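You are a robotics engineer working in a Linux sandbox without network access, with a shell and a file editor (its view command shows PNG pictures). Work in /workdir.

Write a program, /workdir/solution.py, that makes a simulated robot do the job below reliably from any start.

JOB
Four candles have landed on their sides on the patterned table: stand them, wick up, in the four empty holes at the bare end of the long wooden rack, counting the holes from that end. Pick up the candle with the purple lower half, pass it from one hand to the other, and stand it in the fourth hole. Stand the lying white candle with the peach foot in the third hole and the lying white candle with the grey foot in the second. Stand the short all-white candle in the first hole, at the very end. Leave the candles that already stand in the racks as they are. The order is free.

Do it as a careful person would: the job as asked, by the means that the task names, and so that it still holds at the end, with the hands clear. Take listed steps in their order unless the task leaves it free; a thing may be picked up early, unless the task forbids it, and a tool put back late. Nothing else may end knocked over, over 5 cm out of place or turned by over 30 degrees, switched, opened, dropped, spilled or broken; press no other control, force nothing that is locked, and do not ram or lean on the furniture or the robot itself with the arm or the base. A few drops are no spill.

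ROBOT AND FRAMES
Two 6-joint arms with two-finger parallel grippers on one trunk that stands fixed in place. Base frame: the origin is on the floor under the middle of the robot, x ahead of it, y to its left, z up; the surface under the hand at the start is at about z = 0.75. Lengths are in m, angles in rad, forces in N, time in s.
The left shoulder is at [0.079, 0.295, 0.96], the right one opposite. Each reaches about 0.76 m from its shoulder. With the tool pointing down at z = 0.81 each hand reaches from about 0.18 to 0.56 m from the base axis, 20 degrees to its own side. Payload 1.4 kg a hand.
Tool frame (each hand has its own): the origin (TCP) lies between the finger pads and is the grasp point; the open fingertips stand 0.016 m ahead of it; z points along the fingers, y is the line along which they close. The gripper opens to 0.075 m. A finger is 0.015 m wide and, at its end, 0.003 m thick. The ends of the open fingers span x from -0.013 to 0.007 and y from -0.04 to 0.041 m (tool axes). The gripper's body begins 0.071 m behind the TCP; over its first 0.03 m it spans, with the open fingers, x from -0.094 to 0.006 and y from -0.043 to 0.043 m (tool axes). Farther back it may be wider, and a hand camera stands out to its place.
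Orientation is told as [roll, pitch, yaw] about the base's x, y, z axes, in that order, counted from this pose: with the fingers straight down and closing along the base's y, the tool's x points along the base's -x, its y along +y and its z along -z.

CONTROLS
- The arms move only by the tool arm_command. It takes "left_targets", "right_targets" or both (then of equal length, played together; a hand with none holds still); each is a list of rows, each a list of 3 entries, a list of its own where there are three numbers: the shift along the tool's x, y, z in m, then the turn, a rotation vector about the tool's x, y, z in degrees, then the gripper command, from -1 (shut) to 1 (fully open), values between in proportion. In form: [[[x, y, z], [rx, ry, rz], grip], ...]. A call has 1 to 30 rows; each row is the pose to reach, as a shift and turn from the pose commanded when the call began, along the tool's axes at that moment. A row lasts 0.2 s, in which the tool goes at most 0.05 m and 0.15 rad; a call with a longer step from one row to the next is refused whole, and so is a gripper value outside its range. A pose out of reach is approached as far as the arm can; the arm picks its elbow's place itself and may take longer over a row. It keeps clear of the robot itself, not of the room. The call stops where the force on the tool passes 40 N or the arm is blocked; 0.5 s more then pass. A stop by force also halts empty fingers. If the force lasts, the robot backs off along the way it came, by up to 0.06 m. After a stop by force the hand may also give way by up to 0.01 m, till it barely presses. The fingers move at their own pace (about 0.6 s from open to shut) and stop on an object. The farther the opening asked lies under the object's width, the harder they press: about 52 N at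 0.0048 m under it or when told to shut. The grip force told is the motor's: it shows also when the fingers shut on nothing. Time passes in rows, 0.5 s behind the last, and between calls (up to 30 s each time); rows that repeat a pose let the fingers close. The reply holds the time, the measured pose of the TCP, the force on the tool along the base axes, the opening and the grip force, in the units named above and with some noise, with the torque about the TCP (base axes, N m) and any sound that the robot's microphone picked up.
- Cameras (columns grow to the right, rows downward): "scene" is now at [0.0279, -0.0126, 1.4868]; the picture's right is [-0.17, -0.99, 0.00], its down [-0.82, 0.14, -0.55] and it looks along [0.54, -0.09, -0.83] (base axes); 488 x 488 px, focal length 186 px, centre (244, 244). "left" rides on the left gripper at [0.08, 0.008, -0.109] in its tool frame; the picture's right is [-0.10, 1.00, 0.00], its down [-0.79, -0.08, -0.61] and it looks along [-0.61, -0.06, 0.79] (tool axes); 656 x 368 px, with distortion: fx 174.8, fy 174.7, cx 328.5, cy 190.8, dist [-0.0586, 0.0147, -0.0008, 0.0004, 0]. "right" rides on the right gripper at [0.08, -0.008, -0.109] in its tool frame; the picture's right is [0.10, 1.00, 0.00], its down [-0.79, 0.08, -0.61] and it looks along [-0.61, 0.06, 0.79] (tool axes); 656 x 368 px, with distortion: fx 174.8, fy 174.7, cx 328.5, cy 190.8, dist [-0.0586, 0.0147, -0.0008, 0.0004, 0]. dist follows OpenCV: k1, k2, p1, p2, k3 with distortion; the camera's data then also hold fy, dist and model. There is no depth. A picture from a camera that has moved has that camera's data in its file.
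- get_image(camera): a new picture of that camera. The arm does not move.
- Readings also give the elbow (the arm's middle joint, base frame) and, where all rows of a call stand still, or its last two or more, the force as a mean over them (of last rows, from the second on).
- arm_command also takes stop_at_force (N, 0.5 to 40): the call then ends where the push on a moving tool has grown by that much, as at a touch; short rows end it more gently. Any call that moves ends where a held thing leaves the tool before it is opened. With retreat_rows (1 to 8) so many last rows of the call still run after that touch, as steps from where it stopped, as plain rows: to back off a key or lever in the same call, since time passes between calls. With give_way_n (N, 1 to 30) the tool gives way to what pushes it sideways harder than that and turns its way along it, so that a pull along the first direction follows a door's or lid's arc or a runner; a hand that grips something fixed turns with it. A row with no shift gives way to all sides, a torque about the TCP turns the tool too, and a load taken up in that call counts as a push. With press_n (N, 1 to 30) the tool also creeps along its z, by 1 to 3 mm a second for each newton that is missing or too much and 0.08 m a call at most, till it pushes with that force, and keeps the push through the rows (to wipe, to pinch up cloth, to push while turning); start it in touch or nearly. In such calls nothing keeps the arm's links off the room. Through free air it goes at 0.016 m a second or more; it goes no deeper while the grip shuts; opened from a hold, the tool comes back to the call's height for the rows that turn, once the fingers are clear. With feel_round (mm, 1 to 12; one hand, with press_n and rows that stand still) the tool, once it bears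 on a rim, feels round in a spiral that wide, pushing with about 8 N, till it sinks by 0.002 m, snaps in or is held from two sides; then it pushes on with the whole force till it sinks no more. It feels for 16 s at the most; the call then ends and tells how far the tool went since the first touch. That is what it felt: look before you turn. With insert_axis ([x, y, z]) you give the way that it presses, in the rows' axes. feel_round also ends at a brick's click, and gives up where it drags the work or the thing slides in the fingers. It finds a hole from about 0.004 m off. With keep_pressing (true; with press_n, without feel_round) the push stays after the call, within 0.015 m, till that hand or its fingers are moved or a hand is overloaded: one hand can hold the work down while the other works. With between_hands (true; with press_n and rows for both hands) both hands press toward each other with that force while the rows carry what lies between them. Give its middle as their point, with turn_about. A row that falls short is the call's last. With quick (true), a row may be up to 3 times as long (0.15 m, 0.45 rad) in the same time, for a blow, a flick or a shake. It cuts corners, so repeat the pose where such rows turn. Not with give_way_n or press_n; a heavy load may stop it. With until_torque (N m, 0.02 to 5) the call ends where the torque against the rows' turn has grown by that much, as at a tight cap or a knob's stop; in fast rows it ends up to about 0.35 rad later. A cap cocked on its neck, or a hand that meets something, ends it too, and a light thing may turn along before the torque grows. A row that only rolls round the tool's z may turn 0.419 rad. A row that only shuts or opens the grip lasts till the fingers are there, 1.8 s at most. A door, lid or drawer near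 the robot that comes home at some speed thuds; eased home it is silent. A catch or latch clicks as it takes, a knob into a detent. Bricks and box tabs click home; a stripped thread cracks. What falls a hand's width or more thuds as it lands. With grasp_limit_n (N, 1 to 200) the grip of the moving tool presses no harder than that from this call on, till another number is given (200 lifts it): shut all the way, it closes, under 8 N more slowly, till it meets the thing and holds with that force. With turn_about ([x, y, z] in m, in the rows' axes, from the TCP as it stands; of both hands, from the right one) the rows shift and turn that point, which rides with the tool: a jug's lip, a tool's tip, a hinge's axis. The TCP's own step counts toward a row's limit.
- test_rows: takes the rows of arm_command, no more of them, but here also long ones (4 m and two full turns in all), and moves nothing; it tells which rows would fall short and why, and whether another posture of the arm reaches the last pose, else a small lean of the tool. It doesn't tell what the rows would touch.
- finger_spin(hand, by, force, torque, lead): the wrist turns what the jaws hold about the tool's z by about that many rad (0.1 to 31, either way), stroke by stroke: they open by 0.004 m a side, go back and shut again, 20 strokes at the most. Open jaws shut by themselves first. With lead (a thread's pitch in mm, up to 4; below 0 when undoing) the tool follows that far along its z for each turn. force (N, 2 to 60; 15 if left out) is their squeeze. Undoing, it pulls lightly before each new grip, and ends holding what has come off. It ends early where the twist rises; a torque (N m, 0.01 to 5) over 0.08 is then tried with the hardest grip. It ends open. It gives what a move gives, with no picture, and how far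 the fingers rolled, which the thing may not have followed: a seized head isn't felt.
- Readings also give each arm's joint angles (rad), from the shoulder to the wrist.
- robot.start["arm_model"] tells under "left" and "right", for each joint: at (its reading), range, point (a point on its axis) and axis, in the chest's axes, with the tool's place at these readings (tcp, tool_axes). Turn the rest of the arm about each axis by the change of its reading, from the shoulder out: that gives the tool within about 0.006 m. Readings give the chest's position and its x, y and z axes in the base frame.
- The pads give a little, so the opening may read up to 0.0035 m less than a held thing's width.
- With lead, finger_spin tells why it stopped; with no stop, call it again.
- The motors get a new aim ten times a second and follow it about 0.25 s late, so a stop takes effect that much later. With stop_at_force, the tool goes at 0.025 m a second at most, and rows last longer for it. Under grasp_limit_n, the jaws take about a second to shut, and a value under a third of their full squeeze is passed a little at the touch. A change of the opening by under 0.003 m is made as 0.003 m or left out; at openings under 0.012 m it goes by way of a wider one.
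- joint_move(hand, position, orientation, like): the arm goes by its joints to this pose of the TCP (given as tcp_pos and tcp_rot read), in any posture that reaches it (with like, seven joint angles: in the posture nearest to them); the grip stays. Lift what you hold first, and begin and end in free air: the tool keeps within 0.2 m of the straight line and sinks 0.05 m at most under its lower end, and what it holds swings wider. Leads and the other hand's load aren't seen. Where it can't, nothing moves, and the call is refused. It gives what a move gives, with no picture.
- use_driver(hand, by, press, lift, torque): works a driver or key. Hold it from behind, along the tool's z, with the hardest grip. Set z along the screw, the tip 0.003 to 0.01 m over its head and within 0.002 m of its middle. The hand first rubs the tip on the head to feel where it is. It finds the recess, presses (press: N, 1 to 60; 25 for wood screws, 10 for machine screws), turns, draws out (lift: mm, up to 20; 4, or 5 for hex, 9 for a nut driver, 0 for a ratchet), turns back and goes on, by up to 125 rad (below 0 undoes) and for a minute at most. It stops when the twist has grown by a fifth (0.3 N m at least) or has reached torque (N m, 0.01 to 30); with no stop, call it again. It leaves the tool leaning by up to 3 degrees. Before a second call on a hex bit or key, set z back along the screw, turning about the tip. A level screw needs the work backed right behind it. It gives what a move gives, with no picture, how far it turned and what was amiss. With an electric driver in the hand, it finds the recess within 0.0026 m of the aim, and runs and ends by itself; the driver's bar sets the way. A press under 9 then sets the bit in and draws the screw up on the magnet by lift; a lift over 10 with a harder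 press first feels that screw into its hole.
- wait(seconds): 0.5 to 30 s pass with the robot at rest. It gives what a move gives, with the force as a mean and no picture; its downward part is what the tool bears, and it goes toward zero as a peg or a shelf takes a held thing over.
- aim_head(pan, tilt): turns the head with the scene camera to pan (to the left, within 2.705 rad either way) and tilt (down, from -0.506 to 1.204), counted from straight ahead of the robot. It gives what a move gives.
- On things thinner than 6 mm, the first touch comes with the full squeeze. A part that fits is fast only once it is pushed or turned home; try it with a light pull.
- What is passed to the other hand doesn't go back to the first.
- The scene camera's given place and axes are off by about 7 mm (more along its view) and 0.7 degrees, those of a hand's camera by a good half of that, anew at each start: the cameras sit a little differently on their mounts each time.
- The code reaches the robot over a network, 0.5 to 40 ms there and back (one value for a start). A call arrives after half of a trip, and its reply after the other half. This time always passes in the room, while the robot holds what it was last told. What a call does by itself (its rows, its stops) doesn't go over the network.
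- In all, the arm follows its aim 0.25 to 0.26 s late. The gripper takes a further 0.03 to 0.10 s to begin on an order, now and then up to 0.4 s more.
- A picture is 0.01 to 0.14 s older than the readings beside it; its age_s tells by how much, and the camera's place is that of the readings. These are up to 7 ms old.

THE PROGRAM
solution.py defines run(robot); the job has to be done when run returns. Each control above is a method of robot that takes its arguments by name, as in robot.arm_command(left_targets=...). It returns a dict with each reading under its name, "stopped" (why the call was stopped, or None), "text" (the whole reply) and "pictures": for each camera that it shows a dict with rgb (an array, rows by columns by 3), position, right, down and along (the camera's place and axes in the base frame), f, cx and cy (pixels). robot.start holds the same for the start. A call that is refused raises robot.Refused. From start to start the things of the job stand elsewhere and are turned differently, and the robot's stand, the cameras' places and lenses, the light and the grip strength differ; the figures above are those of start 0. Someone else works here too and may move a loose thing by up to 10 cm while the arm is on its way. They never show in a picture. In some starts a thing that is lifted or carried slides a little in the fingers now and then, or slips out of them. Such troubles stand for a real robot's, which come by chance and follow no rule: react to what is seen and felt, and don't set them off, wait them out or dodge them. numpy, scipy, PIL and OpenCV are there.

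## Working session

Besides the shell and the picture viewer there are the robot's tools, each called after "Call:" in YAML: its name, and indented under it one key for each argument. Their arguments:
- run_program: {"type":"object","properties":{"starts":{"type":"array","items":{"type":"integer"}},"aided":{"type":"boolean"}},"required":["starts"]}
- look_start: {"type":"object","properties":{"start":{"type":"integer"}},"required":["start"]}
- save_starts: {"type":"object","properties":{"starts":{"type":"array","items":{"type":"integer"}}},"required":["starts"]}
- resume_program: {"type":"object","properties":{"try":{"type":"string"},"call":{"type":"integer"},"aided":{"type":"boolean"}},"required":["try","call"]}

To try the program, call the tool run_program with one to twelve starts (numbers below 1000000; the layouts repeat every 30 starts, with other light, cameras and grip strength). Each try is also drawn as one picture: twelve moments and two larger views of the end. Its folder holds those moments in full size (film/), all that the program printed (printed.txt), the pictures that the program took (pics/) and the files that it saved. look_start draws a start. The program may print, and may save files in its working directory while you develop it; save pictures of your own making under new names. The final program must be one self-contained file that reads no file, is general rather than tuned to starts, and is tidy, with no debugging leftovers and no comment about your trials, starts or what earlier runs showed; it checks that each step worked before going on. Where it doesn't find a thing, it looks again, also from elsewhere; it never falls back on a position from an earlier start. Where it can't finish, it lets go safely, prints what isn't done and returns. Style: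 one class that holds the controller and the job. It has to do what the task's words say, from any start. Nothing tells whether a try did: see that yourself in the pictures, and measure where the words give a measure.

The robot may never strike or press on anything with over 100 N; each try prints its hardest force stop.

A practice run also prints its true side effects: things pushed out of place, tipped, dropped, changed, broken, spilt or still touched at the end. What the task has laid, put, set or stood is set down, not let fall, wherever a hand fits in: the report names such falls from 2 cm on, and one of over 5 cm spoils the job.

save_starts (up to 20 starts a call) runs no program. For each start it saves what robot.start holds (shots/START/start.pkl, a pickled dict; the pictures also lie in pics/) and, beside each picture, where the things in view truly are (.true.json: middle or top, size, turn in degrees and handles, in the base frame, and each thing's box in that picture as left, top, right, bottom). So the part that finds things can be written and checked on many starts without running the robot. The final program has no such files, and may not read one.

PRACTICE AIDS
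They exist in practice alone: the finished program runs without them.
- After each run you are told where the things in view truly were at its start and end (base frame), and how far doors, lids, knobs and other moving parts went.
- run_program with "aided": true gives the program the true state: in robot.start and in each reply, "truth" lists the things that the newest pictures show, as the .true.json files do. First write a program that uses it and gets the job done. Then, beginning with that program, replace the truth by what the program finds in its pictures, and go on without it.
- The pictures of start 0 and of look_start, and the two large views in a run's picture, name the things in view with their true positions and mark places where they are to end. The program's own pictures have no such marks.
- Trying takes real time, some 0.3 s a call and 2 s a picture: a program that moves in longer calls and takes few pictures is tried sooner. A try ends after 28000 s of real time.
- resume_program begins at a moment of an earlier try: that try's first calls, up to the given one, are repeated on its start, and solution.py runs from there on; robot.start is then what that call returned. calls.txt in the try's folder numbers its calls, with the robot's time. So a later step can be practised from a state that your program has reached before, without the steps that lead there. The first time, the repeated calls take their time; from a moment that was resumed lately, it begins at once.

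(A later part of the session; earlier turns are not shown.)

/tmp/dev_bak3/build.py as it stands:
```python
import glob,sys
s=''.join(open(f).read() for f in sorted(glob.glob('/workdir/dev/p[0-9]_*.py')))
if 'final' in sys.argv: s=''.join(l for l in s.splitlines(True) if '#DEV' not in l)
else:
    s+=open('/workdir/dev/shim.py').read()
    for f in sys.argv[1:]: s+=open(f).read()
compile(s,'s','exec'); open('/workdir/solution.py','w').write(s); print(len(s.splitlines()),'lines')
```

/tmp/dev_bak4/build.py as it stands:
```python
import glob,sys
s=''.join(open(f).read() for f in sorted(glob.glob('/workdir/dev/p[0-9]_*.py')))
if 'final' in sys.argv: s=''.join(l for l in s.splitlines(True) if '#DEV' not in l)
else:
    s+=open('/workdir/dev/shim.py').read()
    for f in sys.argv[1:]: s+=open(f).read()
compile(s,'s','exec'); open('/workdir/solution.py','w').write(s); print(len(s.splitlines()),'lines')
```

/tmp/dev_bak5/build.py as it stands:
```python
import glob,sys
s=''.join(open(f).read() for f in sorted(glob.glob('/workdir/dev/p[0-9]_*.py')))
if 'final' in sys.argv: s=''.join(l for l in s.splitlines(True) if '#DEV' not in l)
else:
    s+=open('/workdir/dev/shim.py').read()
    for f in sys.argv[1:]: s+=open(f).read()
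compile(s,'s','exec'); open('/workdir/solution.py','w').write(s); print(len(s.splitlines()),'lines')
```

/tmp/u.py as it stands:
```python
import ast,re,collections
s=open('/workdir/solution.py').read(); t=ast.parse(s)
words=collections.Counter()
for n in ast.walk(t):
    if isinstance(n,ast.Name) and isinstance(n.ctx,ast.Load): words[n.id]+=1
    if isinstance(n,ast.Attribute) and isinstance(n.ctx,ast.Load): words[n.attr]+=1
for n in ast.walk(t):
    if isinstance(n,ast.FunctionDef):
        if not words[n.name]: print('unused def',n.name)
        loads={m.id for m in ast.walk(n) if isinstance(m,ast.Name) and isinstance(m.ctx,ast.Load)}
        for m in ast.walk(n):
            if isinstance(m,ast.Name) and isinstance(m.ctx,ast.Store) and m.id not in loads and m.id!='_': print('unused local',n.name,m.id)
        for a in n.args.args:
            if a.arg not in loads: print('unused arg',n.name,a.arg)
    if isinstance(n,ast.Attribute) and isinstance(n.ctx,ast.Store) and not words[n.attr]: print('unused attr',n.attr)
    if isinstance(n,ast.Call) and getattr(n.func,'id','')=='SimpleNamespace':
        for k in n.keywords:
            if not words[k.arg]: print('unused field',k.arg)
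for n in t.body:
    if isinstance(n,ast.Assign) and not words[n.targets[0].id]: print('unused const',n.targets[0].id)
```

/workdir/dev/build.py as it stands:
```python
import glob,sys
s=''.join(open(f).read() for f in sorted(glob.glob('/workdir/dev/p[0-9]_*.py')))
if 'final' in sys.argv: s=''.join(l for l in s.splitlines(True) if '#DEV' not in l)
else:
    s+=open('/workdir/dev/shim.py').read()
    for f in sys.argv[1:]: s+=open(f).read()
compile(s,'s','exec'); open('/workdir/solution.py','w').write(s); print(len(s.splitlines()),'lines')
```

```bash
cd /workdir; cp -r dev /tmp/dev_bak6; python dev/build.py final; awk 'length>110' solution.py; python /tmp/u.py; wc solution.py; grep -n -i -E 'note\(|record|truth|#DEV|open\(|pickle|start [0-9]|trial|import' solution.py; sed -n 1,420p solution.py
```

```text
1491 lines
unused def __init__
 1491  9176 73351 solution.py
8:import functools
9:import itertools
10:from types import SimpleNamespace
12:import cv2
13:import numpy as np
14:from scipy import ndimage
15:from scipy.spatial.transform import Rotation
"""Stands four fallen candles in the four end holes of a wooden rack.

The head camera maps the patterned tablecloth once. Every picture of a hand camera is then
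registered against that map (near the rack: against the rack), which tells where the hand truly
is. All poses are (position, rotation matrix) in the frame of that map unless they are called
readings or commands. A candle's pose is (middle of its foot, unit vector from foot to wick).
"""
import functools
import itertools
from types import SimpleNamespace

import cv2
import numpy as np
from scipy import ndimage
from scipy.spatial.transform import Rotation

TABLE_Z = 0.75
UP = np.array([0.0, 0.0, 1.0])
FINGERS_DOWN = np.diag([-1.0, 1.0, -1.0])
SIDE = {"left": 1, "right": -1}
OTHER = {"left": "right", "right": "left"}

# Candles: length of the wax, colour bands as (colour, upper end) and hole, counted from 0.
RADIUS = 0.011
TIP_LENGTH = 0.024
CANDLES = {
    "short": SimpleNamespace(length=0.162, bands=[], hole=0),
    "grey": SimpleNamespace(length=0.214, bands=[("grey", 0.062)], hole=1),
    "peach": SimpleNamespace(length=0.214, bands=[("peach", 0.071)], hole=2),
    "purple": SimpleNamespace(length=0.216, bands=[("purple", 0.072), ("lilac", 0.156)], hole=3),
}
# The back row comes first, so that no hand has to reach between two standing candles.
ORDER = ("short", "peach", "grey", "purple")
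# How often a candle is tried, and how many rounds of surveying and trying there are in all.
TRIES = 10
ROUNDS = 36

# The rack's frame: origin on its top face, in the middle beside the first hole; x runs along it.
RACK_HEIGHT = 0.047
RACK_HALF_WIDTH = 0.035
RACK_END = -0.039
RACK_TOP_Z = TABLE_Z + RACK_HEIGHT
HOLE_RADIUS = 0.012
HOLE_DEPTH = 0.024
HOLE_PITCH = 0.05
HOLE_STAGGER = 0.015
# The holes at the bare end, which serve as landmarks, and the rack's length in holes.
HOLES_USED = 6
FULL_HOLES = 16
SPARE_HOLES = range(len(CANDLES), HOLES_USED)

# The plate that the arms stand on, and where a hand waits out of the head camera's way.
PLATE = ((-0.2, 0.16), (-0.42, 0.42), (0.86, 0.9))
PARK = np.array([0.25, 0.45, 1.0])

# The wrist's centre in the tool's frame, and the fingers' openings.
WRIST = np.array([-0.044, 0.0, -0.1663])
FULL_OPENING = 0.075
GRASP_OPENING = 0.05
WEDGE_OPENING = 0.026
RELEASE_OPENING = 0.04
HELD_WIDTHS = (0.015, 0.027)
# As a candle's foot takes load, the soft wrist slides it onward; so it is aimed short of the hole.
SHORT_BY = 0.002

# The part of the table that is mapped, and the size of the map's cells.
MAP_FROM = np.array([0.1, -0.7])
MAP_TO = np.array([1.1, 0.7])
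CELL = 0.002
# Where lying candles are sought, and the least score that counts as one.
WORK_AREA = ((0.18, -0.5), (0.7, 0.5))
LEAST_SCORE = 0.1


# ---------------------------------------------------------------- geometry

def turn(vector):
    return Rotation.from_rotvec(vector).as_matrix()


def turn_vector(matrix):
    return Rotation.from_matrix(matrix).as_rotvec()


def norm(v):
    return np.sqrt(np.sum(np.square(v), axis=-1))


def unit(v):
    return v / np.maximum(norm(v), 1e-9)[..., None]


def dot(a, b):
    return np.sum(a * b, axis=-1)


def level(yaw):
    """The horizontal unit vector(s) at this heading."""
    return np.stack([np.cos(yaw), np.sin(yaw), np.zeros_like(yaw)], -1)


def heading(v):
    return np.arctan2(v[1], v[0])


def ramp(x, zero, one):
    return np.clip((x - zero) / (one - zero), 0, 1)


def segment_distance(points, a, b):
    t = np.clip(dot(points - a, b - a) / dot(b - a, b - a), 0, 1)
    return norm(points - a - t[..., None] * (b - a))


def box_distance(points, low, high):
    out = np.maximum(np.subtract(low, points), np.subtract(points, high))
    return norm(np.maximum(out, 0)) + np.minimum(out.max(-1), 0)


def box_corners(*spans):
    return np.array(list(itertools.product(*spans)))


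def lying_at(name, middle, yaw):
    """The pose of a candle that lies on the table with its middle here and this heading."""
    foot = np.r_[middle[:2], TABLE_Z + RADIUS] - level(yaw) * CANDLES[name].length / 2
    return SimpleNamespace(foot=foot, axis=level(yaw))


def candle_points(name, candle, count=2):
    """Evenly spaced points on a candle's axis, from its foot to its tip."""
    return candle.foot + np.linspace(0, CANDLES[name].length, count)[:, None] * candle.axis


def candle_hull(candle, length):
    """Points round both ends of so much of a candle."""
    across = np.linalg.svd(candle.axis[None])[2][1:]
    ring = candle.foot + RADIUS * level(np.arange(12) * np.pi / 6)[:, :2] @ across
    return np.vstack([ring, ring + length * candle.axis])


def climb(score, start, steps, rounds=4):
    """Pattern search for the highest batch score, halving the steps each round."""
    moves = np.array(list(itertools.product((0, -1, 1), repeat=len(start)))) * steps
    best = np.array(start, float)
    for halving in range(rounds):
        for _ in range(6):
            values = score(best + moves / 2 ** halving)
            k = int(np.argmax(values))
            best = best + moves[k] / 2 ** halving
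            if k == 0:
                break
    return best, float(values[k])


# ---------------------------------------------------------------- pictures

def sample(image, pixels):
    """Bilinear look-up at (column, row) places; zero outside the image."""
    shape = pixels.shape[:-1]
    count = int(np.prod(shape))
    flat = np.zeros((count // 1024 * 1024 + 1024, 2), np.float32)
    flat[:count] = np.clip(pixels.reshape(-1, 2), -9, 9999)
    out = cv2.remap(image, flat.reshape(-1, 1024, 2), None, cv2.INTER_LINEAR)
    return out.reshape((-1,) + image.shape[2:])[:count].reshape(shape + image.shape[2:])


def make_view(picture):
    axes = np.array([picture["right"], picture["down"], picture["along"]]).T
    rgb = cv2.GaussianBlur(picture["rgb"].astype(np.float32), (0, 0), 0.6)
    return SimpleNamespace(
        rgb=rgb, p=np.array(picture["position"], float), R=Rotation.from_matrix(axes).as_matrix(),
        focal=np.array([picture["f"], picture.get("fy", picture["f"])]),
        centre=np.array([picture["cx"], picture["cy"]]) - 0.5,
        dist=np.array(picture.get("dist", np.zeros(5)), float),
        free=np.pad(np.ones(np.subtract(rgb.shape[:2], 4), np.float32), 2))


def project(view, points):
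    q = (points - view.p) @ view.R
    x, y = np.moveaxis(np.clip(q[..., :2] / np.maximum(q[..., 2:], 1e-3), -4, 4), -1, 0)
    k1, k2, p1, p2, k3 = view.dist
    r2 = x * x + y * y
    k = 1 + r2 * (k1 + r2 * (k2 + r2 * k3))
    bent = np.stack([x * k + 2 * p1 * x * y + p2 * (r2 + 2 * x * x),
                     y * k + p1 * (r2 + 2 * y * y) + 2 * p2 * x * y], -1)
    return bent * view.focal + view.centre


def camera_rays(view, pixels):
    bent = ((pixels - view.centre) / view.focal).reshape(-1, 1, 2)
    xy = cv2.undistortPointsIter(bent, np.eye(3), view.dist, None, None, (3, 30, 1e-9))[:, 0]
    return unit(np.c_[xy, np.ones(len(xy))])


def hide(view, corners, margin):
    """Marks the convex body with these corners as blocking the view."""
    corners = corners[unit(corners - view.p) @ view.R[:, 2] > 0.2]
    if len(corners):
        hull = cv2.convexHull(np.round(project(view, corners)).astype(np.int32))
        cv2.fillConvexPoly(view.free, hull, 0)
        cv2.polylines(view.free, [hull], True, 0, 2 * margin + 1)


def table_pixels(view, reach):
    """Every other pixel that looks at the table within reach, with its ray in camera axes."""
    rows, columns = view.free.shape
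    pixels = np.mgrid[0:columns:2, 0:rows:2].reshape(2, -1).T
    rays = camera_rays(view, pixels)
    fall = -(rays @ view.R[2])
    keep = (fall > max(0.2, (view.p[2] - TABLE_Z) / reach)) & (view.free[pixels[:, 1], pixels[:, 0]] > 0)
    return pixels[keep], rays[keep]


def tealness(rgb):
    cool = (rgb[..., 1] + rgb[..., 2]) / 2
    return (cool - rgb[..., 0]) / (cool + rgb[..., 0] + 10)


def balance(view, reach):
    """Takes the cloth's white and teal as the picture's colour references."""
    pixels, _ = table_pixels(view, reach)
    if len(pixels) < 200:
        pixels = np.argwhere(view.free > 0)[::5, ::-1]
    teal, light = tealness(view.rgb), view.rgb.mean(2)
    lit = light > 0.25 * np.percentile(light, 90)
    near_teal = cv2.dilate(((teal > 0.1) & lit).astype(np.uint8), np.ones((13, 13))) > 0
    on_cloth = (near_teal & lit)[pixels[:, 1], pixels[:, 0]]
    if on_cloth.sum() > 100:
        pixels = pixels[on_cloth]
    colours = view.rgb[pixels[:, 1], pixels[:, 0]]
    darkest = colours.min(1)
    view.white = np.median(colours[darkest >= np.percentile(darkest, 80)], axis=0) + 1
    view.colour = (view.rgb * (200 / view.white)).astype(np.float32)
    view.full_teal = max(0.08, np.percentile(tealness(colours * (200 / view.white)), 90))


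def shades(view, colour):
    """Lightness (white is 1), teal (the cloth's is 1), the red and blue cast against green, and
    glare (1 where the picture is overexposed)."""
    r, g, b = np.moveaxis(colour + 5, -1, 0)
    brightest = np.maximum(colour[..., 0] * view.white[0], colour[..., 2] * view.white[2]) / 200
    return SimpleNamespace(light=(r + g + b - 15) / 600, teal=tealness(colour) / view.full_teal,
                           red=(r - g) / (r + g), blue=(b - g) / (b + g), glare=ramp(brightest, 246, 253))


def colour_step(first, second):
    return norm(first - second) / (norm(first + second) / 2 + 40)


def woodness(s):
    return ramp(-s.blue, 0.015, 0.04) * ramp(s.red, -0.02, 0.0) * ramp(s.red + s.blue, 0.06, 0.02)


# ---------------------------------------------------------------- the cloth

def cloth_pattern(view):
    """The pattern (0 white, 1 teal) and where the picture has the cloth's colours at all."""
    s = shades(view, view.colour)
    fits = (s.light > 0.25) & (s.light + s.teal > 0.5) & (s.teal > -0.15) & (s.teal < 1.6)
    return np.clip(s.teal, 0, 1).astype(np.float32), fits & (np.abs(s.blue) < 0.06)


def plane_grid(low, high, z, cell):
    x, y = np.meshgrid(np.arange(low[0], high[0], cell), np.arange(low[1], high[1], cell))
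    return np.stack([x, y, np.full_like(x, z)], -1)


def map_cloth(view):
    """The pattern, its slopes and its validity over the table, from blurred to sharp."""
    pixels = project(view, plane_grid(MAP_FROM, MAP_TO, TABLE_Z, CELL))
    pattern, fits = cloth_pattern(view)
    pattern, fits = sample(pattern, pixels), sample(fits * view.free, pixels) > 0.99
    valid = fits.copy()
    for tone in (pattern > 0.7, pattern < 0.3):
        valid &= ndimage.distance_transform_edt(~(fits & tone)) * CELL < 0.025
    layers = []
    for blur in (3.0, 1.7, 0.8):
        smooth = cv2.GaussianBlur(pattern, (0, 0), blur)
        dy, dx = np.gradient(smooth, CELL)
        layers.append(np.dstack([smooth, dx, dy, valid]).astype(np.float32))
    return layers


def register_on_cloth(view, cloth, pivot, spread):
    """Corrects the view's pose by the pattern, trying turns of up to spread degrees about the
    pivot. Leaves the view alone and returns False if the pattern doesn't match."""
    pixels, rays = table_pixels(view, 0.6)
    pattern, fits = cloth_pattern(view)
    keep = cv2.erode(fits.astype(np.uint8), np.ones((5, 5)))[pixels[:, 1], pixels[:, 0]] > 0
    if keep.sum() < 1500:
        return False
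    rays, seen = rays[keep], pattern[pixels[keep, 1], pixels[keep, 0]]
    few = slice(None, None, len(rays) // 1500)

    def look_up(p, R, part, layer):
        d = rays[part] @ R.T
        d *= (TABLE_Z - p[2]) / np.minimum(d[:, 2:], -0.02)
        return sample(cloth[layer], ((p + d)[:, :2] - MAP_FROM) / CELL), d

    def match(pose, layer):
        m, _ = look_up(*pose, few, layer)
        return np.mean(m[:, 3] * (m[:, 0] - 0.45) * (seen[few] - 0.45))

    def refine(pose, part, layers):
        p, R = pose
        for layer in layers:
            m, d = look_up(p, R, part, layer)
            error = m[:, 0] - seen[part]
            slope = np.c_[m[:, 1:3], dot(m[:, 1:3], d[:, :2]) / max(p[2] - TABLE_Z, 0.01)]
            J = np.c_[slope, np.cross(d, slope)]
            weight = (m[:, 3] > 0.99) / (1 + (error / 0.35) ** 2) ** 2
            normal = J.T @ (J * weight[:, None]) + np.diag([1e3] * 3 + [10] * 3)
            step = -1.3 * np.linalg.solve(normal, J.T @ (weight * error))
            p, R = p + step[:3], turn(step[3:]) @ R
        return p, R

    angles = np.radians(np.arange(-spread, spread + 1, 2))
    turns = turn(list(itertools.product(angles, repeat=3)))
    guesses = [(pivot + Q @ (view.p - pivot), Q @ view.R) for Q in turns]
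    guesses.sort(key=lambda pose: -match(pose, 0))
    guesses = [refine(pose, few, [0] * 6 + [1] * 4) for pose in guesses[:spread + 2]]
    p, R = refine(max(guesses, key=lambda pose: match(pose, 2)), slice(None), [1] * 2 + [2] * 8)
    m, _ = look_up(p, R, slice(None), 2)
    valid = m[:, 3] > 0.99
    if valid.sum() < 1000 or not np.corrcoef(m[valid, 0], seen[valid])[0, 1] > 0.75:
        return False
    view.p, view.R = p, R
    return True


# ---------------------------------------------------------------- candles in pictures

def colour_misfit(name, s, body_light):
    """0 where the shades could be this colour of wax, up to 1 where they cannot."""
    tinted = ramp(np.abs(s.blue), 0.03, 0.06) + ramp(s.red, 0.035, 0.07)
    darker, pink = s.light / body_light, ramp(s.red - s.blue, 0, 0.04)
    if name == "white":
        misfit = tinted + ramp(s.teal, 0.15, 0.5) + ramp(darker, 0.8, 0.55)
    elif name == "grey":
        misfit = tinted + ramp(s.teal, 0.45, 0.75) + ramp(darker, 0.82, 0.95)
    elif name == "peach":
        misfit = ramp(s.red + (0.5 - 1.3 * s.glare) * s.blue, 0.05, 0.015) + ramp(s.blue, 0.0, 0.04)
    elif name == "lilac":
        misfit = ramp(s.blue + 0.04 * s.glare, 0.05, 0.015) + pink
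        misfit = misfit + ramp(s.red + 0.015 * s.glare, 0.015, -0.01)
    else:
        misfit = ramp(s.blue + 0.05 * s.glare, 0.15, 0.08) + ramp(s.red, 0.04, 0.0) + pink
    return np.minimum(misfit + ramp(s.light, 0.3, 0.2), 1)


def candle_score(view, name, foot, axis):
    """How well each of a batch of poses fits the picture: outline contrast, less edges across
    the wax and wrong colour. What is hidden counts for nothing. About 0.3 is a clear match."""
    kind = CANDLES[name]
    foot, axis = np.atleast_2d(foot)[:, None], np.atleast_2d(axis)[:, None]
    along = np.arange(0.002, kind.length, 0.003)
    into_tip = ramp(along, kind.length - TIP_LENGTH, kind.length)
    radius = (RADIUS * (1 - into_tip ** 2.2))[:, None]
    offset = view.p - foot
    height = dot(offset, axis)[..., None]
    toward, distance = unit(offset - height * axis), norm(offset - height * axis)[..., None]
    across = np.cross(axis, toward)
    middle = foot + along[:, None] * axis
    pixel = np.maximum((middle - view.p) @ view.R[:, 2], 0.02)[..., None] / view.focal[0]

    def step(first, second):
        size = colour_step(first, second)
        return size / (size + 0.1)

    def contrast(inner, outer, core):
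        a, b = project(view, inner), project(view, outer)
        seen = sample(view.free, project(view, core)) * sample(view.free, b)
        return ((step(sample(view.colour, a), sample(view.colour, b)) - 0.3) * seen).sum(1)

    tangent = middle + toward * radius ** 2 / distance
    half = radius * np.sqrt(np.maximum(1 - (radius / distance) ** 2, 0))
    total = sum(contrast(tangent + side * (half - pixel), tangent + side * (half + pixel), middle) / 2
                for side in (across, -across))
    angles = np.linspace(-1, 1, 9)[:, None]
    rim = foot + (RADIUS - 0.0005) * (np.sin(angles) * across + np.cos(angles) * toward * np.sign(height))
    total += contrast(rim + axis * pixel[:, :1], rim - axis * pixel[:, :1], foot) * 0.7

    lines = np.array([-0.5, 0, 0.5])[:, None, None, None]
    inside = project(view, middle + (lines * across + 0.8 * toward) * radius)
    colours, free = sample(view.colour, inside), sample(view.free, inside)
    body = along > (kind.bands[0][1] if kind.bands else 0)
    body_light = (colours.mean(-1) * free)[..., body].sum((0, 2)) / 200 + 0.9
    body_light /= free[..., body].sum((0, 2)) + 1
    lower = 0
    for colour, upper in kind.bands + [("white", kind.length)]:
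        band = (along > lower) & (along <= upper)
        wax, seen = colours[:, :, band], free[..., band]
        misfit = colour_misfit(colour, shades(view, wax), body_light[:, None])
        edges = np.maximum(step(wax[:, :, :-3], wax[:, :, 1:-2]) - 0.3, 0) * seen[..., 2:-1]
        total -= (misfit * seen).mean(0).sum(1) + edges.mean(0).sum(1)
        lower = upper + 0.006
    return total / len(along)


def fit_lying(view, name, candle):
    """The best-fitting pose on the table within about a centimetre, with its score."""
    half, yaw = CANDLES[name].length / 2, heading(candle.axis)
    middle = np.r_[(candle.foot + half * candle.axis)[:2], TABLE_Z + RADIUS]
    pixel = norm(middle - view.p) / view.focal[0]

    def pose(x):
        axes = level(yaw + x[:, 2] / half)
        return middle + x[:, 1:2] * level(yaw + np.pi / 2) + (x[:, :1] - half) * axes, axes

    def score(x):
        return candle_score(view, name, *pose(x))

    shifts = np.linspace(-0.008, 0.008, 2 * int(0.005 / pixel) + 3)
    tries = box_corners([0], shifts, shifts)
    tries = tries[np.argmax(score(tries))] + box_corners(np.arange(-0.03, 0.03, 0.7 * pixel), [0], [0])
    best, value = climb(score, tries[np.argmax(score(tries))], [0.7 * pixel] * 3, 3)
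    foot, axis = pose(best[None])
    return SimpleNamespace(foot=foot[0], axis=axis[0], score=value)
```

```bash
cd /workdir; sed -n 420,900p solution.py
```

```text
def fit_pinched(view, name, candle, pinch, normal):
    """The best-fitting pose, with its score, of a candle that may have slid and turned between
    two fingers, which pinch it at this point along this normal."""
    def pose(x):
        turns = turn(x[:, 2:] / 0.15 * normal)
        shifts = x[:, :1] * candle.axis + x[:, 1:2] * np.cross(normal, candle.axis)
        return pinch + turns @ (candle.foot - pinch) + shifts, turns @ candle.axis

    def score(x):
        return candle_score(view, name, *pose(x)) - np.abs(x) @ [3, 3, 1]

    tries = box_corners([0], np.arange(-0.009, 0.01, 0.0015), np.arange(-0.051, 0.052, 0.0015))
    best, value = climb(score, tries[np.argmax(score(tries))], [0.002, 0.001, 0.001], 3)
    foot, axis = pose(best[None])
    return SimpleNamespace(foot=foot[0], axis=axis[0], score=value)


def trace_foot(view, candle, shown, play):
    """From close by, the candle's pose after centring it between its two edges (within play)
    and following it to the first edge across it. So much of it above the foot is shown. None if
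    those edges aren't there."""
    axis, offset = candle.axis, view.p - candle.foot
    toward, distance = unit(offset - offset @ axis * axis), norm(offset - offset @ axis * axis)
    across, pixel = np.cross(axis, toward), -offset @ view.R[:, 2] / view.focal[0]

    def edge_strength(points, way):
        sides = (sample(view.colour, project(view, points + step * way)) for step in (pixel, -pixel))
        return np.tanh(colour_step(*sides) / 0.3).mean(-1)

    line = candle.foot + toward * RADIUS ** 2 / distance + np.arange(0.003, shown, 0.001)[:, None] * axis
    shifts, swells = np.arange(-play, play, 0.0002), np.arange(-0.0014, 0.0011, 0.0002)
    flanks = [shifts[:, None] + side * (RADIUS + swells) for side in (-1, 1)]
    edges = [edge_strength(line + flank[..., None, None] * across, across) for flank in flanks]
    best = np.unravel_index(np.argmax(edges[0] + edges[1]), edges[0].shape)
    foot = candle.foot + shifts[best[0]] * across

    slides, angles = np.arange(min(shown, 0.025), -0.025, -0.0002), np.linspace(-0.8, 0.8, 15)[:, None]
    rim = (RADIUS - 0.0005) * (np.sin(angles) * across + np.cos(angles) * toward)
    steps = edge_strength(foot + rim + slides[:, None, None] * axis, axis)
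    peaks = np.flatnonzero((steps == ndimage.maximum_filter(steps, 9)) & (steps > 0.13))
    if not len(peaks) or edges[0][best] + edges[1][best] < 0.3:
        return None
    passed = np.cumsum(steps[peaks] - 0.1) - (steps[peaks] - 0.1)
    likely = np.minimum(steps[peaks], 0.35) - passed - 15 * np.minimum(np.abs(slides[peaks]), 0.008)
    return SimpleNamespace(foot=foot + slides[peaks[np.argmax(likely)]] * axis, axis=axis)


def find_lying(view, name, rack):
    """The likeliest poses, with their scores, of a candle that lies on the table."""
    kind, cell = CANDLES[name], 0.003
    grid = plane_grid(np.subtract(WORK_AREA[0], 0.12), np.add(WORK_AREA[1], 0.12), TABLE_Z + RADIUS, cell)
    pixels = project(view, grid)
    s, free = shades(view, sample(view.colour, pixels)), sample(view.free, pixels)
    blocked = rack_distance(rack, grid) < 0
    bands = kind.bands + [("white", kind.length - 0.008)]
    likeness = [np.float32((0.3 - colour_misfit(colour, s, 0.95) - blocked) * free) for colour, _ in bands]
    beside = (np.clip(s.teal, 0, 1) * free).astype(np.float32)
    size = int(kind.length / 2 / cell) + 3
    offsets = plane_grid([-size] * 2, [size + 0.5] * 2, 0, 1.0) * cell
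    best, best_yaw = np.full(free.shape, -np.inf), np.zeros(free.shape)
    for yaw in np.radians(np.arange(0, 360 if kind.bands else 180, 4)):
        along = offsets @ level(yaw) + kind.length / 2
        across = np.abs(offsets @ level(yaw + np.pi / 2))
        flanks = ((along > 0) & (along < kind.length) & (np.abs(across - 0.02) < 0.004)).astype(np.float32)
        core = ramp(across, 0.008, 0.005) * (along > 0) * (along <= bands[-1][1])
        value, lower = 0.25 * np.minimum(cv2.filter2D(beside, -1, flanks / flanks.sum()), 0.4), 0
        for alike, (_, upper) in zip(likeness, bands):
            value += cv2.filter2D(alike, -1, core * (along > lower) * (along <= upper) / core.sum())
            lower = upper
        best_yaw[value > best] = yaw
        best = np.maximum(best, value)
    best[box_distance(grid[..., :2], *WORK_AREA) > 0] = -np.inf
    found = []
    for _ in range(4):
        peak = np.unravel_index(np.argmax(best), best.shape)
        guesses = [lying_at(name, grid[peak], best_yaw[peak] + flip) for flip in (0, np.pi)]
        fits = [fit_lying(view, name, guess) for guess in guesses]
        found.append(max(fits, key=lambda fit: fit.score))
        best[norm(grid - grid[peak]) < 0.02] = -np.inf
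    return [fit for fit in found if rack_distance(rack, candle_points(name, fit, 10)).min() > -0.01]


def tell_apart(options):
    """Of each candle's possible poses, those that together explain the most without overlapping."""
    def overlap(first, second):
        return np.sum(segment_distance(candle_points(*first, 10), *candle_points(*second)) < RADIUS) > 3

    def worth(choice):
        if any(overlap(*pair) for pair in itertools.combinations(choice.items(), 2)):
            return -1
        return sum((fit.score - LEAST_SCORE) * CANDLES[name].length for name, fit in choice.items())

    likely = [[None] + [fit for fit in fits if fit.score > LEAST_SCORE] for fits in options.values()]
    choices = [{name: fit for name, fit in zip(options, fits) if fit} for fits in itertools.product(*likely)]
    return max(choices, key=worth)


# ---------------------------------------------------------------- the rack in pictures

def make_rack(x, y, yaw, mirror):
    """One or a batch of rack frames; with mirror -1 the first hole lies right of the middle line."""
    along = level(yaw)
    axes = np.stack([along, np.cross(UP, along) * np.asarray(mirror)[..., None], along * 0 + UP], -2)
    return SimpleNamespace(origin=np.stack([x, y, x * 0 + RACK_TOP_Z], -1), axes=axes)


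def on_rack(rack, points):
    return rack.origin[..., None, :] + np.asarray(points) @ rack.axes


def rack_distance(rack, points, start=RACK_END, height=0):
    """Each point's distance from the rack, or from the space above it from start on."""
    local = (points - rack.origin) @ rack.axes.T
    return box_distance(local, [start, -RACK_HALF_WIDTH, -1], [2, RACK_HALF_WIDTH, height])


def hole_ring(hole, radius, count):
    """Points round a hole's mouth, in the rack's frame."""
    middle = [hole * HOLE_PITCH, HOLE_STAGGER * (-1) ** hole, 0]
    return middle + radius * level((np.arange(count) + 0.5) * 2 * np.pi / count)


def hole_mouth(rack, hole):
    return on_rack(rack, hole_ring(hole, 0, 1))[0]


def hide_rack(view, rack, empty):
    """Marks the rack and what stands in it as blocking the view."""
    piece = box_corners((RACK_END, -RACK_END), (-RACK_HALF_WIDTH, RACK_HALF_WIDTH), (-RACK_HEIGHT, 0))
    for hole in range(FULL_HOLES):
        hide(view, on_rack(rack, piece + [hole * HOLE_PITCH, 0, 0]), 0)
        if hole not in empty:
            ring = hole_ring(hole, 0.014 if hole < HOLES_USED else 0.035, 8)
            hide(view, on_rack(rack, np.vstack([ring, ring + 0.18 * UP])), 0)


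def hole_darkness(view, rack, hole):
    """0 if the hole is hidden or as light as the wood round it, 1 if it is black."""
    inner, outer = (project(view, on_rack(rack, hole_ring(hole, r, 8))) for r in (0.006, 0.017))
    seen = sample(view.free, outer)
    wood = (dot(sample(view.colour, outer).max(-1), seen) / (seen.sum(-1) + 0.01))[..., None]
    dark = np.maximum(wood - sample(view.colour, inner).max(-1), 0) / (wood + 20)
    return np.mean(dark * sample(view.free, inner), -1)


def stands_in_hole(view, rack, name):
    """Whether the candle shows above its hole, and that hole is no longer dark."""
    hole, leans = CANDLES[name].hole, np.arange(-0.14, 0.15, 0.02)
    axes = unit(UP + box_corners(leans, leans, [0]))
    feet = hole_mouth(rack, hole) - HOLE_DEPTH * axes
    score = np.max([candle_score(view, name, feet + off * rack.axes[0], axes) for off in (-0.002, 0, 0.002)])
    return hole_darkness(view, rack, hole) - score / 2 < 0.52


def rack_score(view, rack, empty):
    """How well rack poses fit the picture: dark holes in a strip of wood that ends beside them."""
    near = np.sign(dot(view.p - rack.origin, rack.axes[..., 1, :]))[..., None, None]

    def wood(*spans):
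        pixels = project(view, on_rack(rack, box_corners(*spans) * np.where([0, 1, 0], near, 1)))
        wooden = woodness(shades(view, sample(view.colour, pixels)))
        return np.mean((wooden - 0.5) * sample(view.free, pixels), -1)

    lengthwise, crosswise = np.arange(RACK_END + 0.006, 0.2, 0.015), np.linspace(-0.028, 0.028, 7)
    sides = (wood(lengthwise, [-0.03, 0.03], [0]) * 2 - wood(lengthwise, [-0.041], [0])
             - wood(lengthwise, [0.041], [-RACK_HEIGHT]))
    end = (wood([RACK_END + 0.006], crosswise, [0])
           - wood([RACK_END - 0.008, RACK_END - 0.025], crosswise, [0]))
    holes = np.mean([hole_darkness(view, rack, hole) for hole in empty], 0)
    return holes + 0.25 * (sides + end)


def find_rack(view, empty, mirrors, height_leeway=1e-6):
    """Tries every dark spot in wood as one of the empty holes. None if there is no rack."""
    grid = plane_grid(MAP_FROM, MAP_TO, RACK_TOP_Z, CELL)
    s = shades(view, sample(view.colour, project(view, grid)))
    spot = ndimage.gaussian_filter(s.light, 8) - ndimage.gaussian_filter(s.light, 2.5)
    spot *= ndimage.gaussian_filter(woodness(s) * ramp(s.light, 0.4, 0.7), 8)
    peaks = np.flatnonzero(spot == ndimage.maximum_filter(spot, 15))
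    spots = grid.reshape(-1, 3)[peaks[np.argsort(-spot.flat[peaks])[:16]]]
    yaws = np.radians(np.arange(0, 360, 2.5))
    guesses = []
    for mirror, hole in itertools.product(mirrors, {min(empty), max(empty)}):
        offsets = on_rack(make_rack(yaws * 0, yaws * 0, yaws, mirror), hole_ring(hole, 0, 1))[:, 0]
        poses = np.vstack([np.c_[(place - offsets)[:, :2], yaws] for place in spots])

        def score(x):
            return rack_score(view, make_rack(*x.T, mirror), empty)

        for start in poses[np.argsort(-score(poses))[:3]]:
            pose, value = climb(score, start, [0.002, 0.002, 0.02], 3)
            guesses.append((value, make_rack(*pose, mirror)))
    value, rack = max(guesses, key=lambda guess: guess[0])
    dark = [hole for hole in range(HOLES_USED) if hole_darkness(view, rack, hole) > 0.4]
    leeway = [0.03, 0.03, height_leeway, 1e-6, 1e-6, 0.1]
    fit = align_rack(view, rack, dark, rack.origin, leeway, (4, 3, 3, 2, 2))
    if value < 0.7 or fit.on_holes < 12:
        return None
    return SimpleNamespace(origin=rack.origin + fit.shift, axes=rack.axes @ fit.swing.T)


def rack_edges(view, rack, empty):
    """Points on the rack's edges and hole rims, points just off the wood beside them, points
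    farther along the same edge, and which of them belong to empty holes."""
    eye = (view.p - rack.origin) @ rack.axes.T
    near = np.sign(eye[1]) * (RACK_HALF_WIDTH - 0.001)
    rows = []
    for x in np.r_[RACK_END + 0.005:0.26:0.005, 0.26:0.5:0.02]:
        rows.append(([x, -near, 0], [0, -near, 0], [1, 0, 0], 0))
        rows.append(([x, near, 0], [0, near, 0], [1, 0, 0], 0))
        rows.append(([x, near, 0.001 - RACK_HEIGHT], [0, near, 0], [1, 0, 0], 0))
    for t in np.linspace(0.1, 0.9, 16):
        if eye[0] > RACK_END:
            rows.append(([RACK_END + 0.001, near * (2 * t - 1), 0], [-1, 0, 0], [0, 1, 0], 0))
        side = near if eye[0] > RACK_END else -near
        rows.append(([RACK_END + 0.001, side, -RACK_HEIGHT * t], [-1, 0, 0], UP, 0))
    for hole in range(HOLES_USED):
        for point in hole_ring(hole, HOLE_RADIUS, 24):
            inward = hole_ring(hole, 0, 1)[0] - point
            if hole in empty or unit(inward[:2]) @ unit((point - eye)[:2]) > 0.4:
                rows.append((point, inward, np.cross(UP, inward), hole in empty))
    points, outward, onward, is_hole = (np.array(column, float) for column in zip(*rows))
    return (on_rack(rack, points), on_rack(rack, points + 1e-4 * unit(outward)),
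            on_rack(rack, points + 1e-4 * unit(onward)), is_hole > 0)


def wood_edges(view, at, normal, is_hole, reach):
    """How far along each normal, within reach pixels, the wood ends, and how surely (0 to 1)."""
    steps = np.arange(-reach - 2, reach + 2.1, 0.5)
    pixels = at[:, None] + steps[:, None] * normal[:, None]
    colours, free = sample(view.colour, pixels), sample(view.free, pixels) > 0.99
    s = shades(view, colours)
    change = norm(colours[:, 2:-4] - colours[:, 4:-2]) / (norm(colours).max(1)[:, None] + 40)
    change += 2 * np.maximum(s.blue[:, 4:-2] - s.blue[:, 2:-4], 0) * ~is_hole[:, None]
    # The inside of a hole is dark wood, which doesn't count.
    lit = ramp(s.light / (s.light.max(1)[:, None] + 0.01), 0.5, 0.7)
    wooden = woodness(s) * np.where(is_hole[:, None], lit, 1)
    strength = change * wooden[:, :-6] * free[:, :-6] * free[:, 6:]
    steps = steps[3:-3]
    peak = steps[np.argmax(np.minimum(strength, 0.07 + 0.3 * strength) * (1 - 0.4 * (steps / reach) ** 2), 1)]
    for _ in range(2):
        share = change ** 2 * ramp(np.abs(steps - peak[:, None]), 2.0, 1.5)
        peak = share @ steps / (share.sum(1) + 1e-9)
    return peak, ramp(strength.max(1), 0.025, 0.07) * free[:, 3:-3][:, np.abs(steps) < 2].all(1)


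def align_rack(view, rack, empty, pivot, leeway, reaches):
    """The shift and swing about the pivot (6 numbers, each held back by its leeway) that lay the
    rack's edges onto those in the picture, sought within ever fewer pixels. With them, how many
    points agree on the rims of empty holes, and the weight of all that agree and all that show."""
    points, outside, onward, is_hole = rack_edges(view, rack, empty)

    def pixels(where, motion):
        return project(view, (where - pivot) @ turn(motion[3:6]).T + pivot + motion[:3])

    motion = np.zeros(8)
    for reach in reaches:
        at = pixels(points, motion)
        normal = unit(pixels(onward, motion) - at) @ [[0, 1], [-1, 0]]
        normal *= np.sign(dot(normal, pixels(outside, motion) - at))[:, None]
        offset, trust = wood_edges(view, at, normal, is_hole, reach)
        slopes = [dot(pixels(points, motion + 1e-5 * e) - at, normal) / 1e-5 for e in np.eye(8)[:6]]
        # The last two unknowns are the pixels by which glare widens the wood.
        J = np.column_stack(slopes + [is_hole, ~is_hole])
        stiffness, step = 1 / np.r_[leeway, 0.5, 0.3] ** 2, np.zeros(8)
        for width in (0.6 * reach, 0.4 * reach, 0.3 * reach):
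            error = offset - J[:, 6:] @ motion[6:]
            weight = trust * np.where(is_hole, 1, 0.3) / (1 + ((error - J @ step) / width) ** 2) ** 2
            step = np.linalg.solve(J.T @ (J * weight[:, None]) + np.diag(stiffness),
                                   J.T @ (weight * error) - stiffness * motion)
        motion += step
    agree, worth = trust * (np.abs(offset) < 1.2), 1 + 2 * is_hole
    return SimpleNamespace(shift=motion[:3], swing=turn(motion[3:6]), on_holes=agree @ is_hole,
                           agreeing=agree @ worth, shown=sample(view.free, at) @ worth)


def register_on_rack(view, rack, empty, pivot, spread):
    """Corrects the view's pose by the rack. With a spread, shifts of up to that many metres and
    some turns about the pivot are tried. Leaves the view alone and returns False if the rack
    doesn't match."""
    def attempt(swing):
        axes, origin = rack.axes @ turn(swing).T, pivot + turn(swing) @ (rack.origin - pivot)
        shifts = box_corners(*[np.linspace(-spread, spread, 1 + int(spread / 0.002))] * 3)
        scores = rack_score(view, SimpleNamespace(origin=origin + shifts, axes=axes), empty)
        shift = shifts[np.argmax(scores - 5 * norm(shifts))]
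        guess = SimpleNamespace(origin=origin + shift, axes=axes)
        reaches = (16, 12, 9, 6, 4, 3, 2, 2) if spread else (6, 4, 3, 2, 2)
        fit = align_rack(view, guess, empty, pivot + shift, [0.006] * 3 + [0.02] * 3, reaches)
        fit.shift, fit.swing = shift + fit.shift, fit.swing @ turn(swing)
        return fit

    swings = np.vstack([np.zeros((1, 3))] + [box_corners(*[(-0.035, 0.035)] * 3)] * (spread > 0))
    fit = max(map(attempt, swings), key=lambda fit: fit.agreeing)
    if fit.agreeing < max(0.65 * fit.shown, 70):
        return False
    view.p, view.R = pivot + (view.p - pivot - fit.shift) @ fit.swing, fit.swing.T @ view.R
    return True


# ---------------------------------------------------------------- the arm and the hand

def arm_angles(hand, p, R):
    """For poses of the tool: the arm's heading, the wrist's pitch, swing and roll, and the
    least room that any joint has left (below zero: out of reach)."""
    wrist = p + R @ WRIST - [0.06, 0.3 * SIDE[hand], 0.96]
    yaw = np.arctan2(wrist[..., 1], wrist[..., 0])
    M = turn(-yaw[..., None] * UP) @ R @ FINGERS_DOWN
    pitch, swing = np.arctan2(M[..., 0, 2], M[..., 2, 2]), -np.arcsin(np.clip(M[..., 1, 2], -1, 1))
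    roll = np.arctan2(M[..., 1, 0], M[..., 1, 1])
    out = norm(wrist[..., :2]) - 0.02 + 0.0739 * np.sin(pitch)
    up = wrist[..., 2] + 0.0739 * np.cos(pitch)
    span, rise, upper, fore = np.hypot(out, up), np.arctan2(up, out), 0.264, 0.2522

    def corner(a, b):
        return np.arccos(np.clip((a * a + span * span - b * b) / (2 * a * span), -1, 1))

    shoulder, forearm = np.pi / 2 - rise - corner(upper, fore), corner(fore, upper) - rise
    elbow = forearm + 1.8107 - shoulder
    bend = np.pi + pitch - shoulder - elbow
    room = np.min([1.536 - np.abs(bend), 1.536 - np.abs(swing), 2.059 - np.abs(roll), 2.0 - np.abs(yaw),
                   shoulder + 1.2, elbow - 0.35, 3.0 - elbow], 0)
    return np.stack([yaw, pitch, swing, roll], -1), room


def tool_axes(angles):
    """The tool's rotation at the angles that arm_angles gives."""
    wrist = Rotation.from_euler("YXZ", angles[..., 1:]).as_matrix()
    return turn(angles[..., :1] * UP) @ wrist @ FINGERS_DOWN


def hand_parts(opening):
    """The corners of the hand's convex parts in the tool's frame; camera and stalk come last."""
    # A finger is a fin, given by (x, z, thickness).
    blade = [(0.005, 0.016, 0.003), (-0.007, 0.016, 0.003), (-0.05, -0.028, 0.017),
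             (-0.05, -0.06, 0.025), (0.006, -0.06, 0.025)]
    heel = [(-0.05, -0.028, 0.017), (-0.097, -0.048, 0.025), (-0.097, -0.06, 0.025), (-0.05, -0.06, 0.025)]
    fingers = [np.array([(x, side * (opening / 2 + face * t), z) for x, z, t in part for face in (0, 1)])
               for side in (-1, 1) for part in (blade, heel)]
    return fingers + [box_corners((-0.097, 0.006), (-0.046, 0.046), (-0.085, -0.06)),
                      box_corners((-0.076, -0.012), (-0.032, 0.032), (-0.21, -0.085)),
                      box_corners((-0.012, 0.08), (-0.008, 0.008), (-0.125, -0.11)),
                      box_corners((0.07, 0.1), (-0.022, 0.022), (-0.133, -0.101))]


def cloud(parts):
    """Points about a centimetre apart on convex parts."""
    t = np.linspace(0, 1, 11)[:, None]
    chords = [a + t * (b - a) for part in parts for a, b in itertools.combinations(part, 2)]
    points = np.vstack(parts + chords)
    return points[np.unique(np.round(points / 0.016), axis=0, return_index=True)[1]]


@functools.lru_cache(None)
def hand_clouds(opening):
    """The points of the hand, and those of the wrist's housing, which neither swings nor rolls."""
    housing = [box_corners((-0.09, -0.035), (-0.028, 0.028), (-0.034, 0.028)),
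               box_corners((-0.05, 0.03), (-0.035, 0.035), (-0.1, -0.04))]
    return cloud(hand_parts(opening)), cloud(housing)


def hand_points(hand, p, R, opening):
    """Points all over the hand and its wrist, for one or a batch of the tool's poses."""
    R = np.broadcast_to(R, p.shape + (3,))
    frames = (p, R), (p + R @ WRIST, tool_axes(arm_angles(hand, p, R)[0] * [1, 1, 0, 0]))
    return np.concatenate([origin[..., None, :] + points @ axes.swapaxes(-1, -2)
                           for (origin, axes), points in zip(frames, hand_clouds(round(opening, 2)))], -2)


def find_fingers(view, p, R, opening):
    """How far, along the tool's axes, the dark fingers lie from where the tool's pose puts them
    in the hand's own picture, and how clearly they show (up to 1)."""
    z = np.arange(-0.034, 0.015, 0.004)
    outer = np.c_[z * 0 + 0.005, np.interp(z, [-0.034, -0.01, 0.014], [0.0178, 0.008, 0.0036]), z]
    inner = np.linspace([-0.007, 0.0008, 0.016], [-0.0414, 0.0028, -0.0192], len(z))
    edges = [(edge + [0, opening / 2, 0]) * [1, side, 1] for side in (-1, 1) for edge in (outer, inner)]
    outward = np.array([-1, 1, 1, -1])[:, None, None] * [0, 0.0012, 0]
    light = np.log(view.rgb.max(2) + 10)

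    def score(shifts):
        beside, on = (sample(light, project(view, p + (edges + way + shifts[:, None, None]) @ R.T))
                      for way in (outward, -outward))
        return np.tanh(2 * (beside - on)).mean((1, 2))

    shifts = box_corners(*[np.arange(-0.014, 0.015, 0.002)] * 3)
    return climb(score, shifts[np.argmax(score(shifts))], [0.001] * 3, 3)


def make_hold(grip_at, lean, depth=0.006):
    """A candle's pose in the tool's frame: gripped so far above its foot, the hand's camera on
    the side of the foot, and the wrist leaning toward the wick by lean degrees."""
    c, s = np.cos(np.radians(lean)), np.sin(np.radians(lean))
    axis = np.array([-c, 0, -s])
    return SimpleNamespace(foot=depth * np.array([-s, 0, c]) - grip_at * axis, axis=axis)


def hand_pose(hold, foot, axis, approach):
    """The tool's pose that gives a held candle this pose, the fingers coming along approach."""
    def frame(axis, toward):
        toward = unit(toward - dot(toward, axis) * axis)
        return np.array([axis, toward, np.cross(axis, toward)])

    R = frame(axis, approach).T @ frame(hold.axis, UP)
    return foot - R @ hold.foot, R


def with_tool(candle, p, R):
    """A candle's pose in the tool's frame, taken to the frame in which the tool has this pose."""
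    return SimpleNamespace(foot=p + R @ candle.foot, axis=R @ candle.axis)


def in_tool(candle, p, R):
    return SimpleNamespace(foot=(candle.foot - p) @ R, axis=candle.axis @ R)


def grip_height(hold):
    return -hold.foot @ hold.axis


def standing_holds(lens_at):
    """Holds, with their merit, in which the hand's camera stays off the table as the candle is
    stood up and sees its foot; the steeper it looks down on the foot, the better."""
    holds = []
    for grip_at, lean in itertools.product(np.arange(0.056, 0.1, 0.003), range(6, 25, 3)):
        hold = make_hold(grip_at, lean)
        eye = lens_at - hold.foot
        if eye @ hold.axis > 0.029 and eye[0] > -0.002:
            holds.append((hold, 30 * eye @ hold.axis))
    return holds


def passing_holds():
    """Holds, with their merit, that leave room on the candle for the other hand."""
    return [(make_hold(0.033, lean), -lean / 10) for lean in range(-15, -2, 3)]


def moving_holds(name):
    """Any holds near the middle, either way round, with their merit."""
    length, holds = CANDLES[name].length, []
    for share, lean in itertools.product(np.arange(0.2, 0.81, 0.1), (-20, -10, 0, 10)):
        hold, merit = make_hold(share * length, lean), -2 * abs(share - 0.45) - abs(lean) / 50
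        reverse = SimpleNamespace(foot=hold.foot + length * hold.axis, axis=-hold.axis)
        holds += [(hold, merit), (reverse, merit - 0.5)]
    return holds


# ---------------------------------------------------------------- the controller and the job

class CandleJob:
    """A step that doesn't work raises RuntimeError; the table is then surveyed and the candle
    tried again."""

    def __init__(self, robot):
        self.robot = robot
        self.state = robot.start
        self.arms = {hand: self.new_arm(hand) for hand in SIDE}
        self.head_error = 0.0
        self.cloth = None
        self.rack = None
        self.empty = {kind.hole for kind in CANDLES.values()}
        self.tried = set()
        self.lying = {}
        self.standing = set()
        self.receiver = None
        self.failed_grasps = []

    def new_arm(self, hand):
        """What is kept about an arm. Shift and twist take its reading to its true pose; drift
        sums up by how much the sight of the rack has corrected that."""
        p, R = self.reading(hand)
        view = make_view(self.robot.get_image(camera=hand)["pictures"][hand])
        return SimpleNamespace(command=(p, R), opening=self.width(hand), shift=np.zeros(3), twist=np.eye(3),
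                               lens_at=(view.p - p) @ R, lens_axes=R.T @ view.R, lens_trust=0.5,
                               drift=np.zeros(3), located=False, carries=None, hold=None)

    # ---- readings

    def reading(self, hand):
        angles = Rotation.from_euler("xyz", self.state[f"{hand}_tcp_rot"])
        return np.array(self.state[f"{hand}_tcp_pos"]), angles.as_matrix() @ FINGERS_DOWN
```

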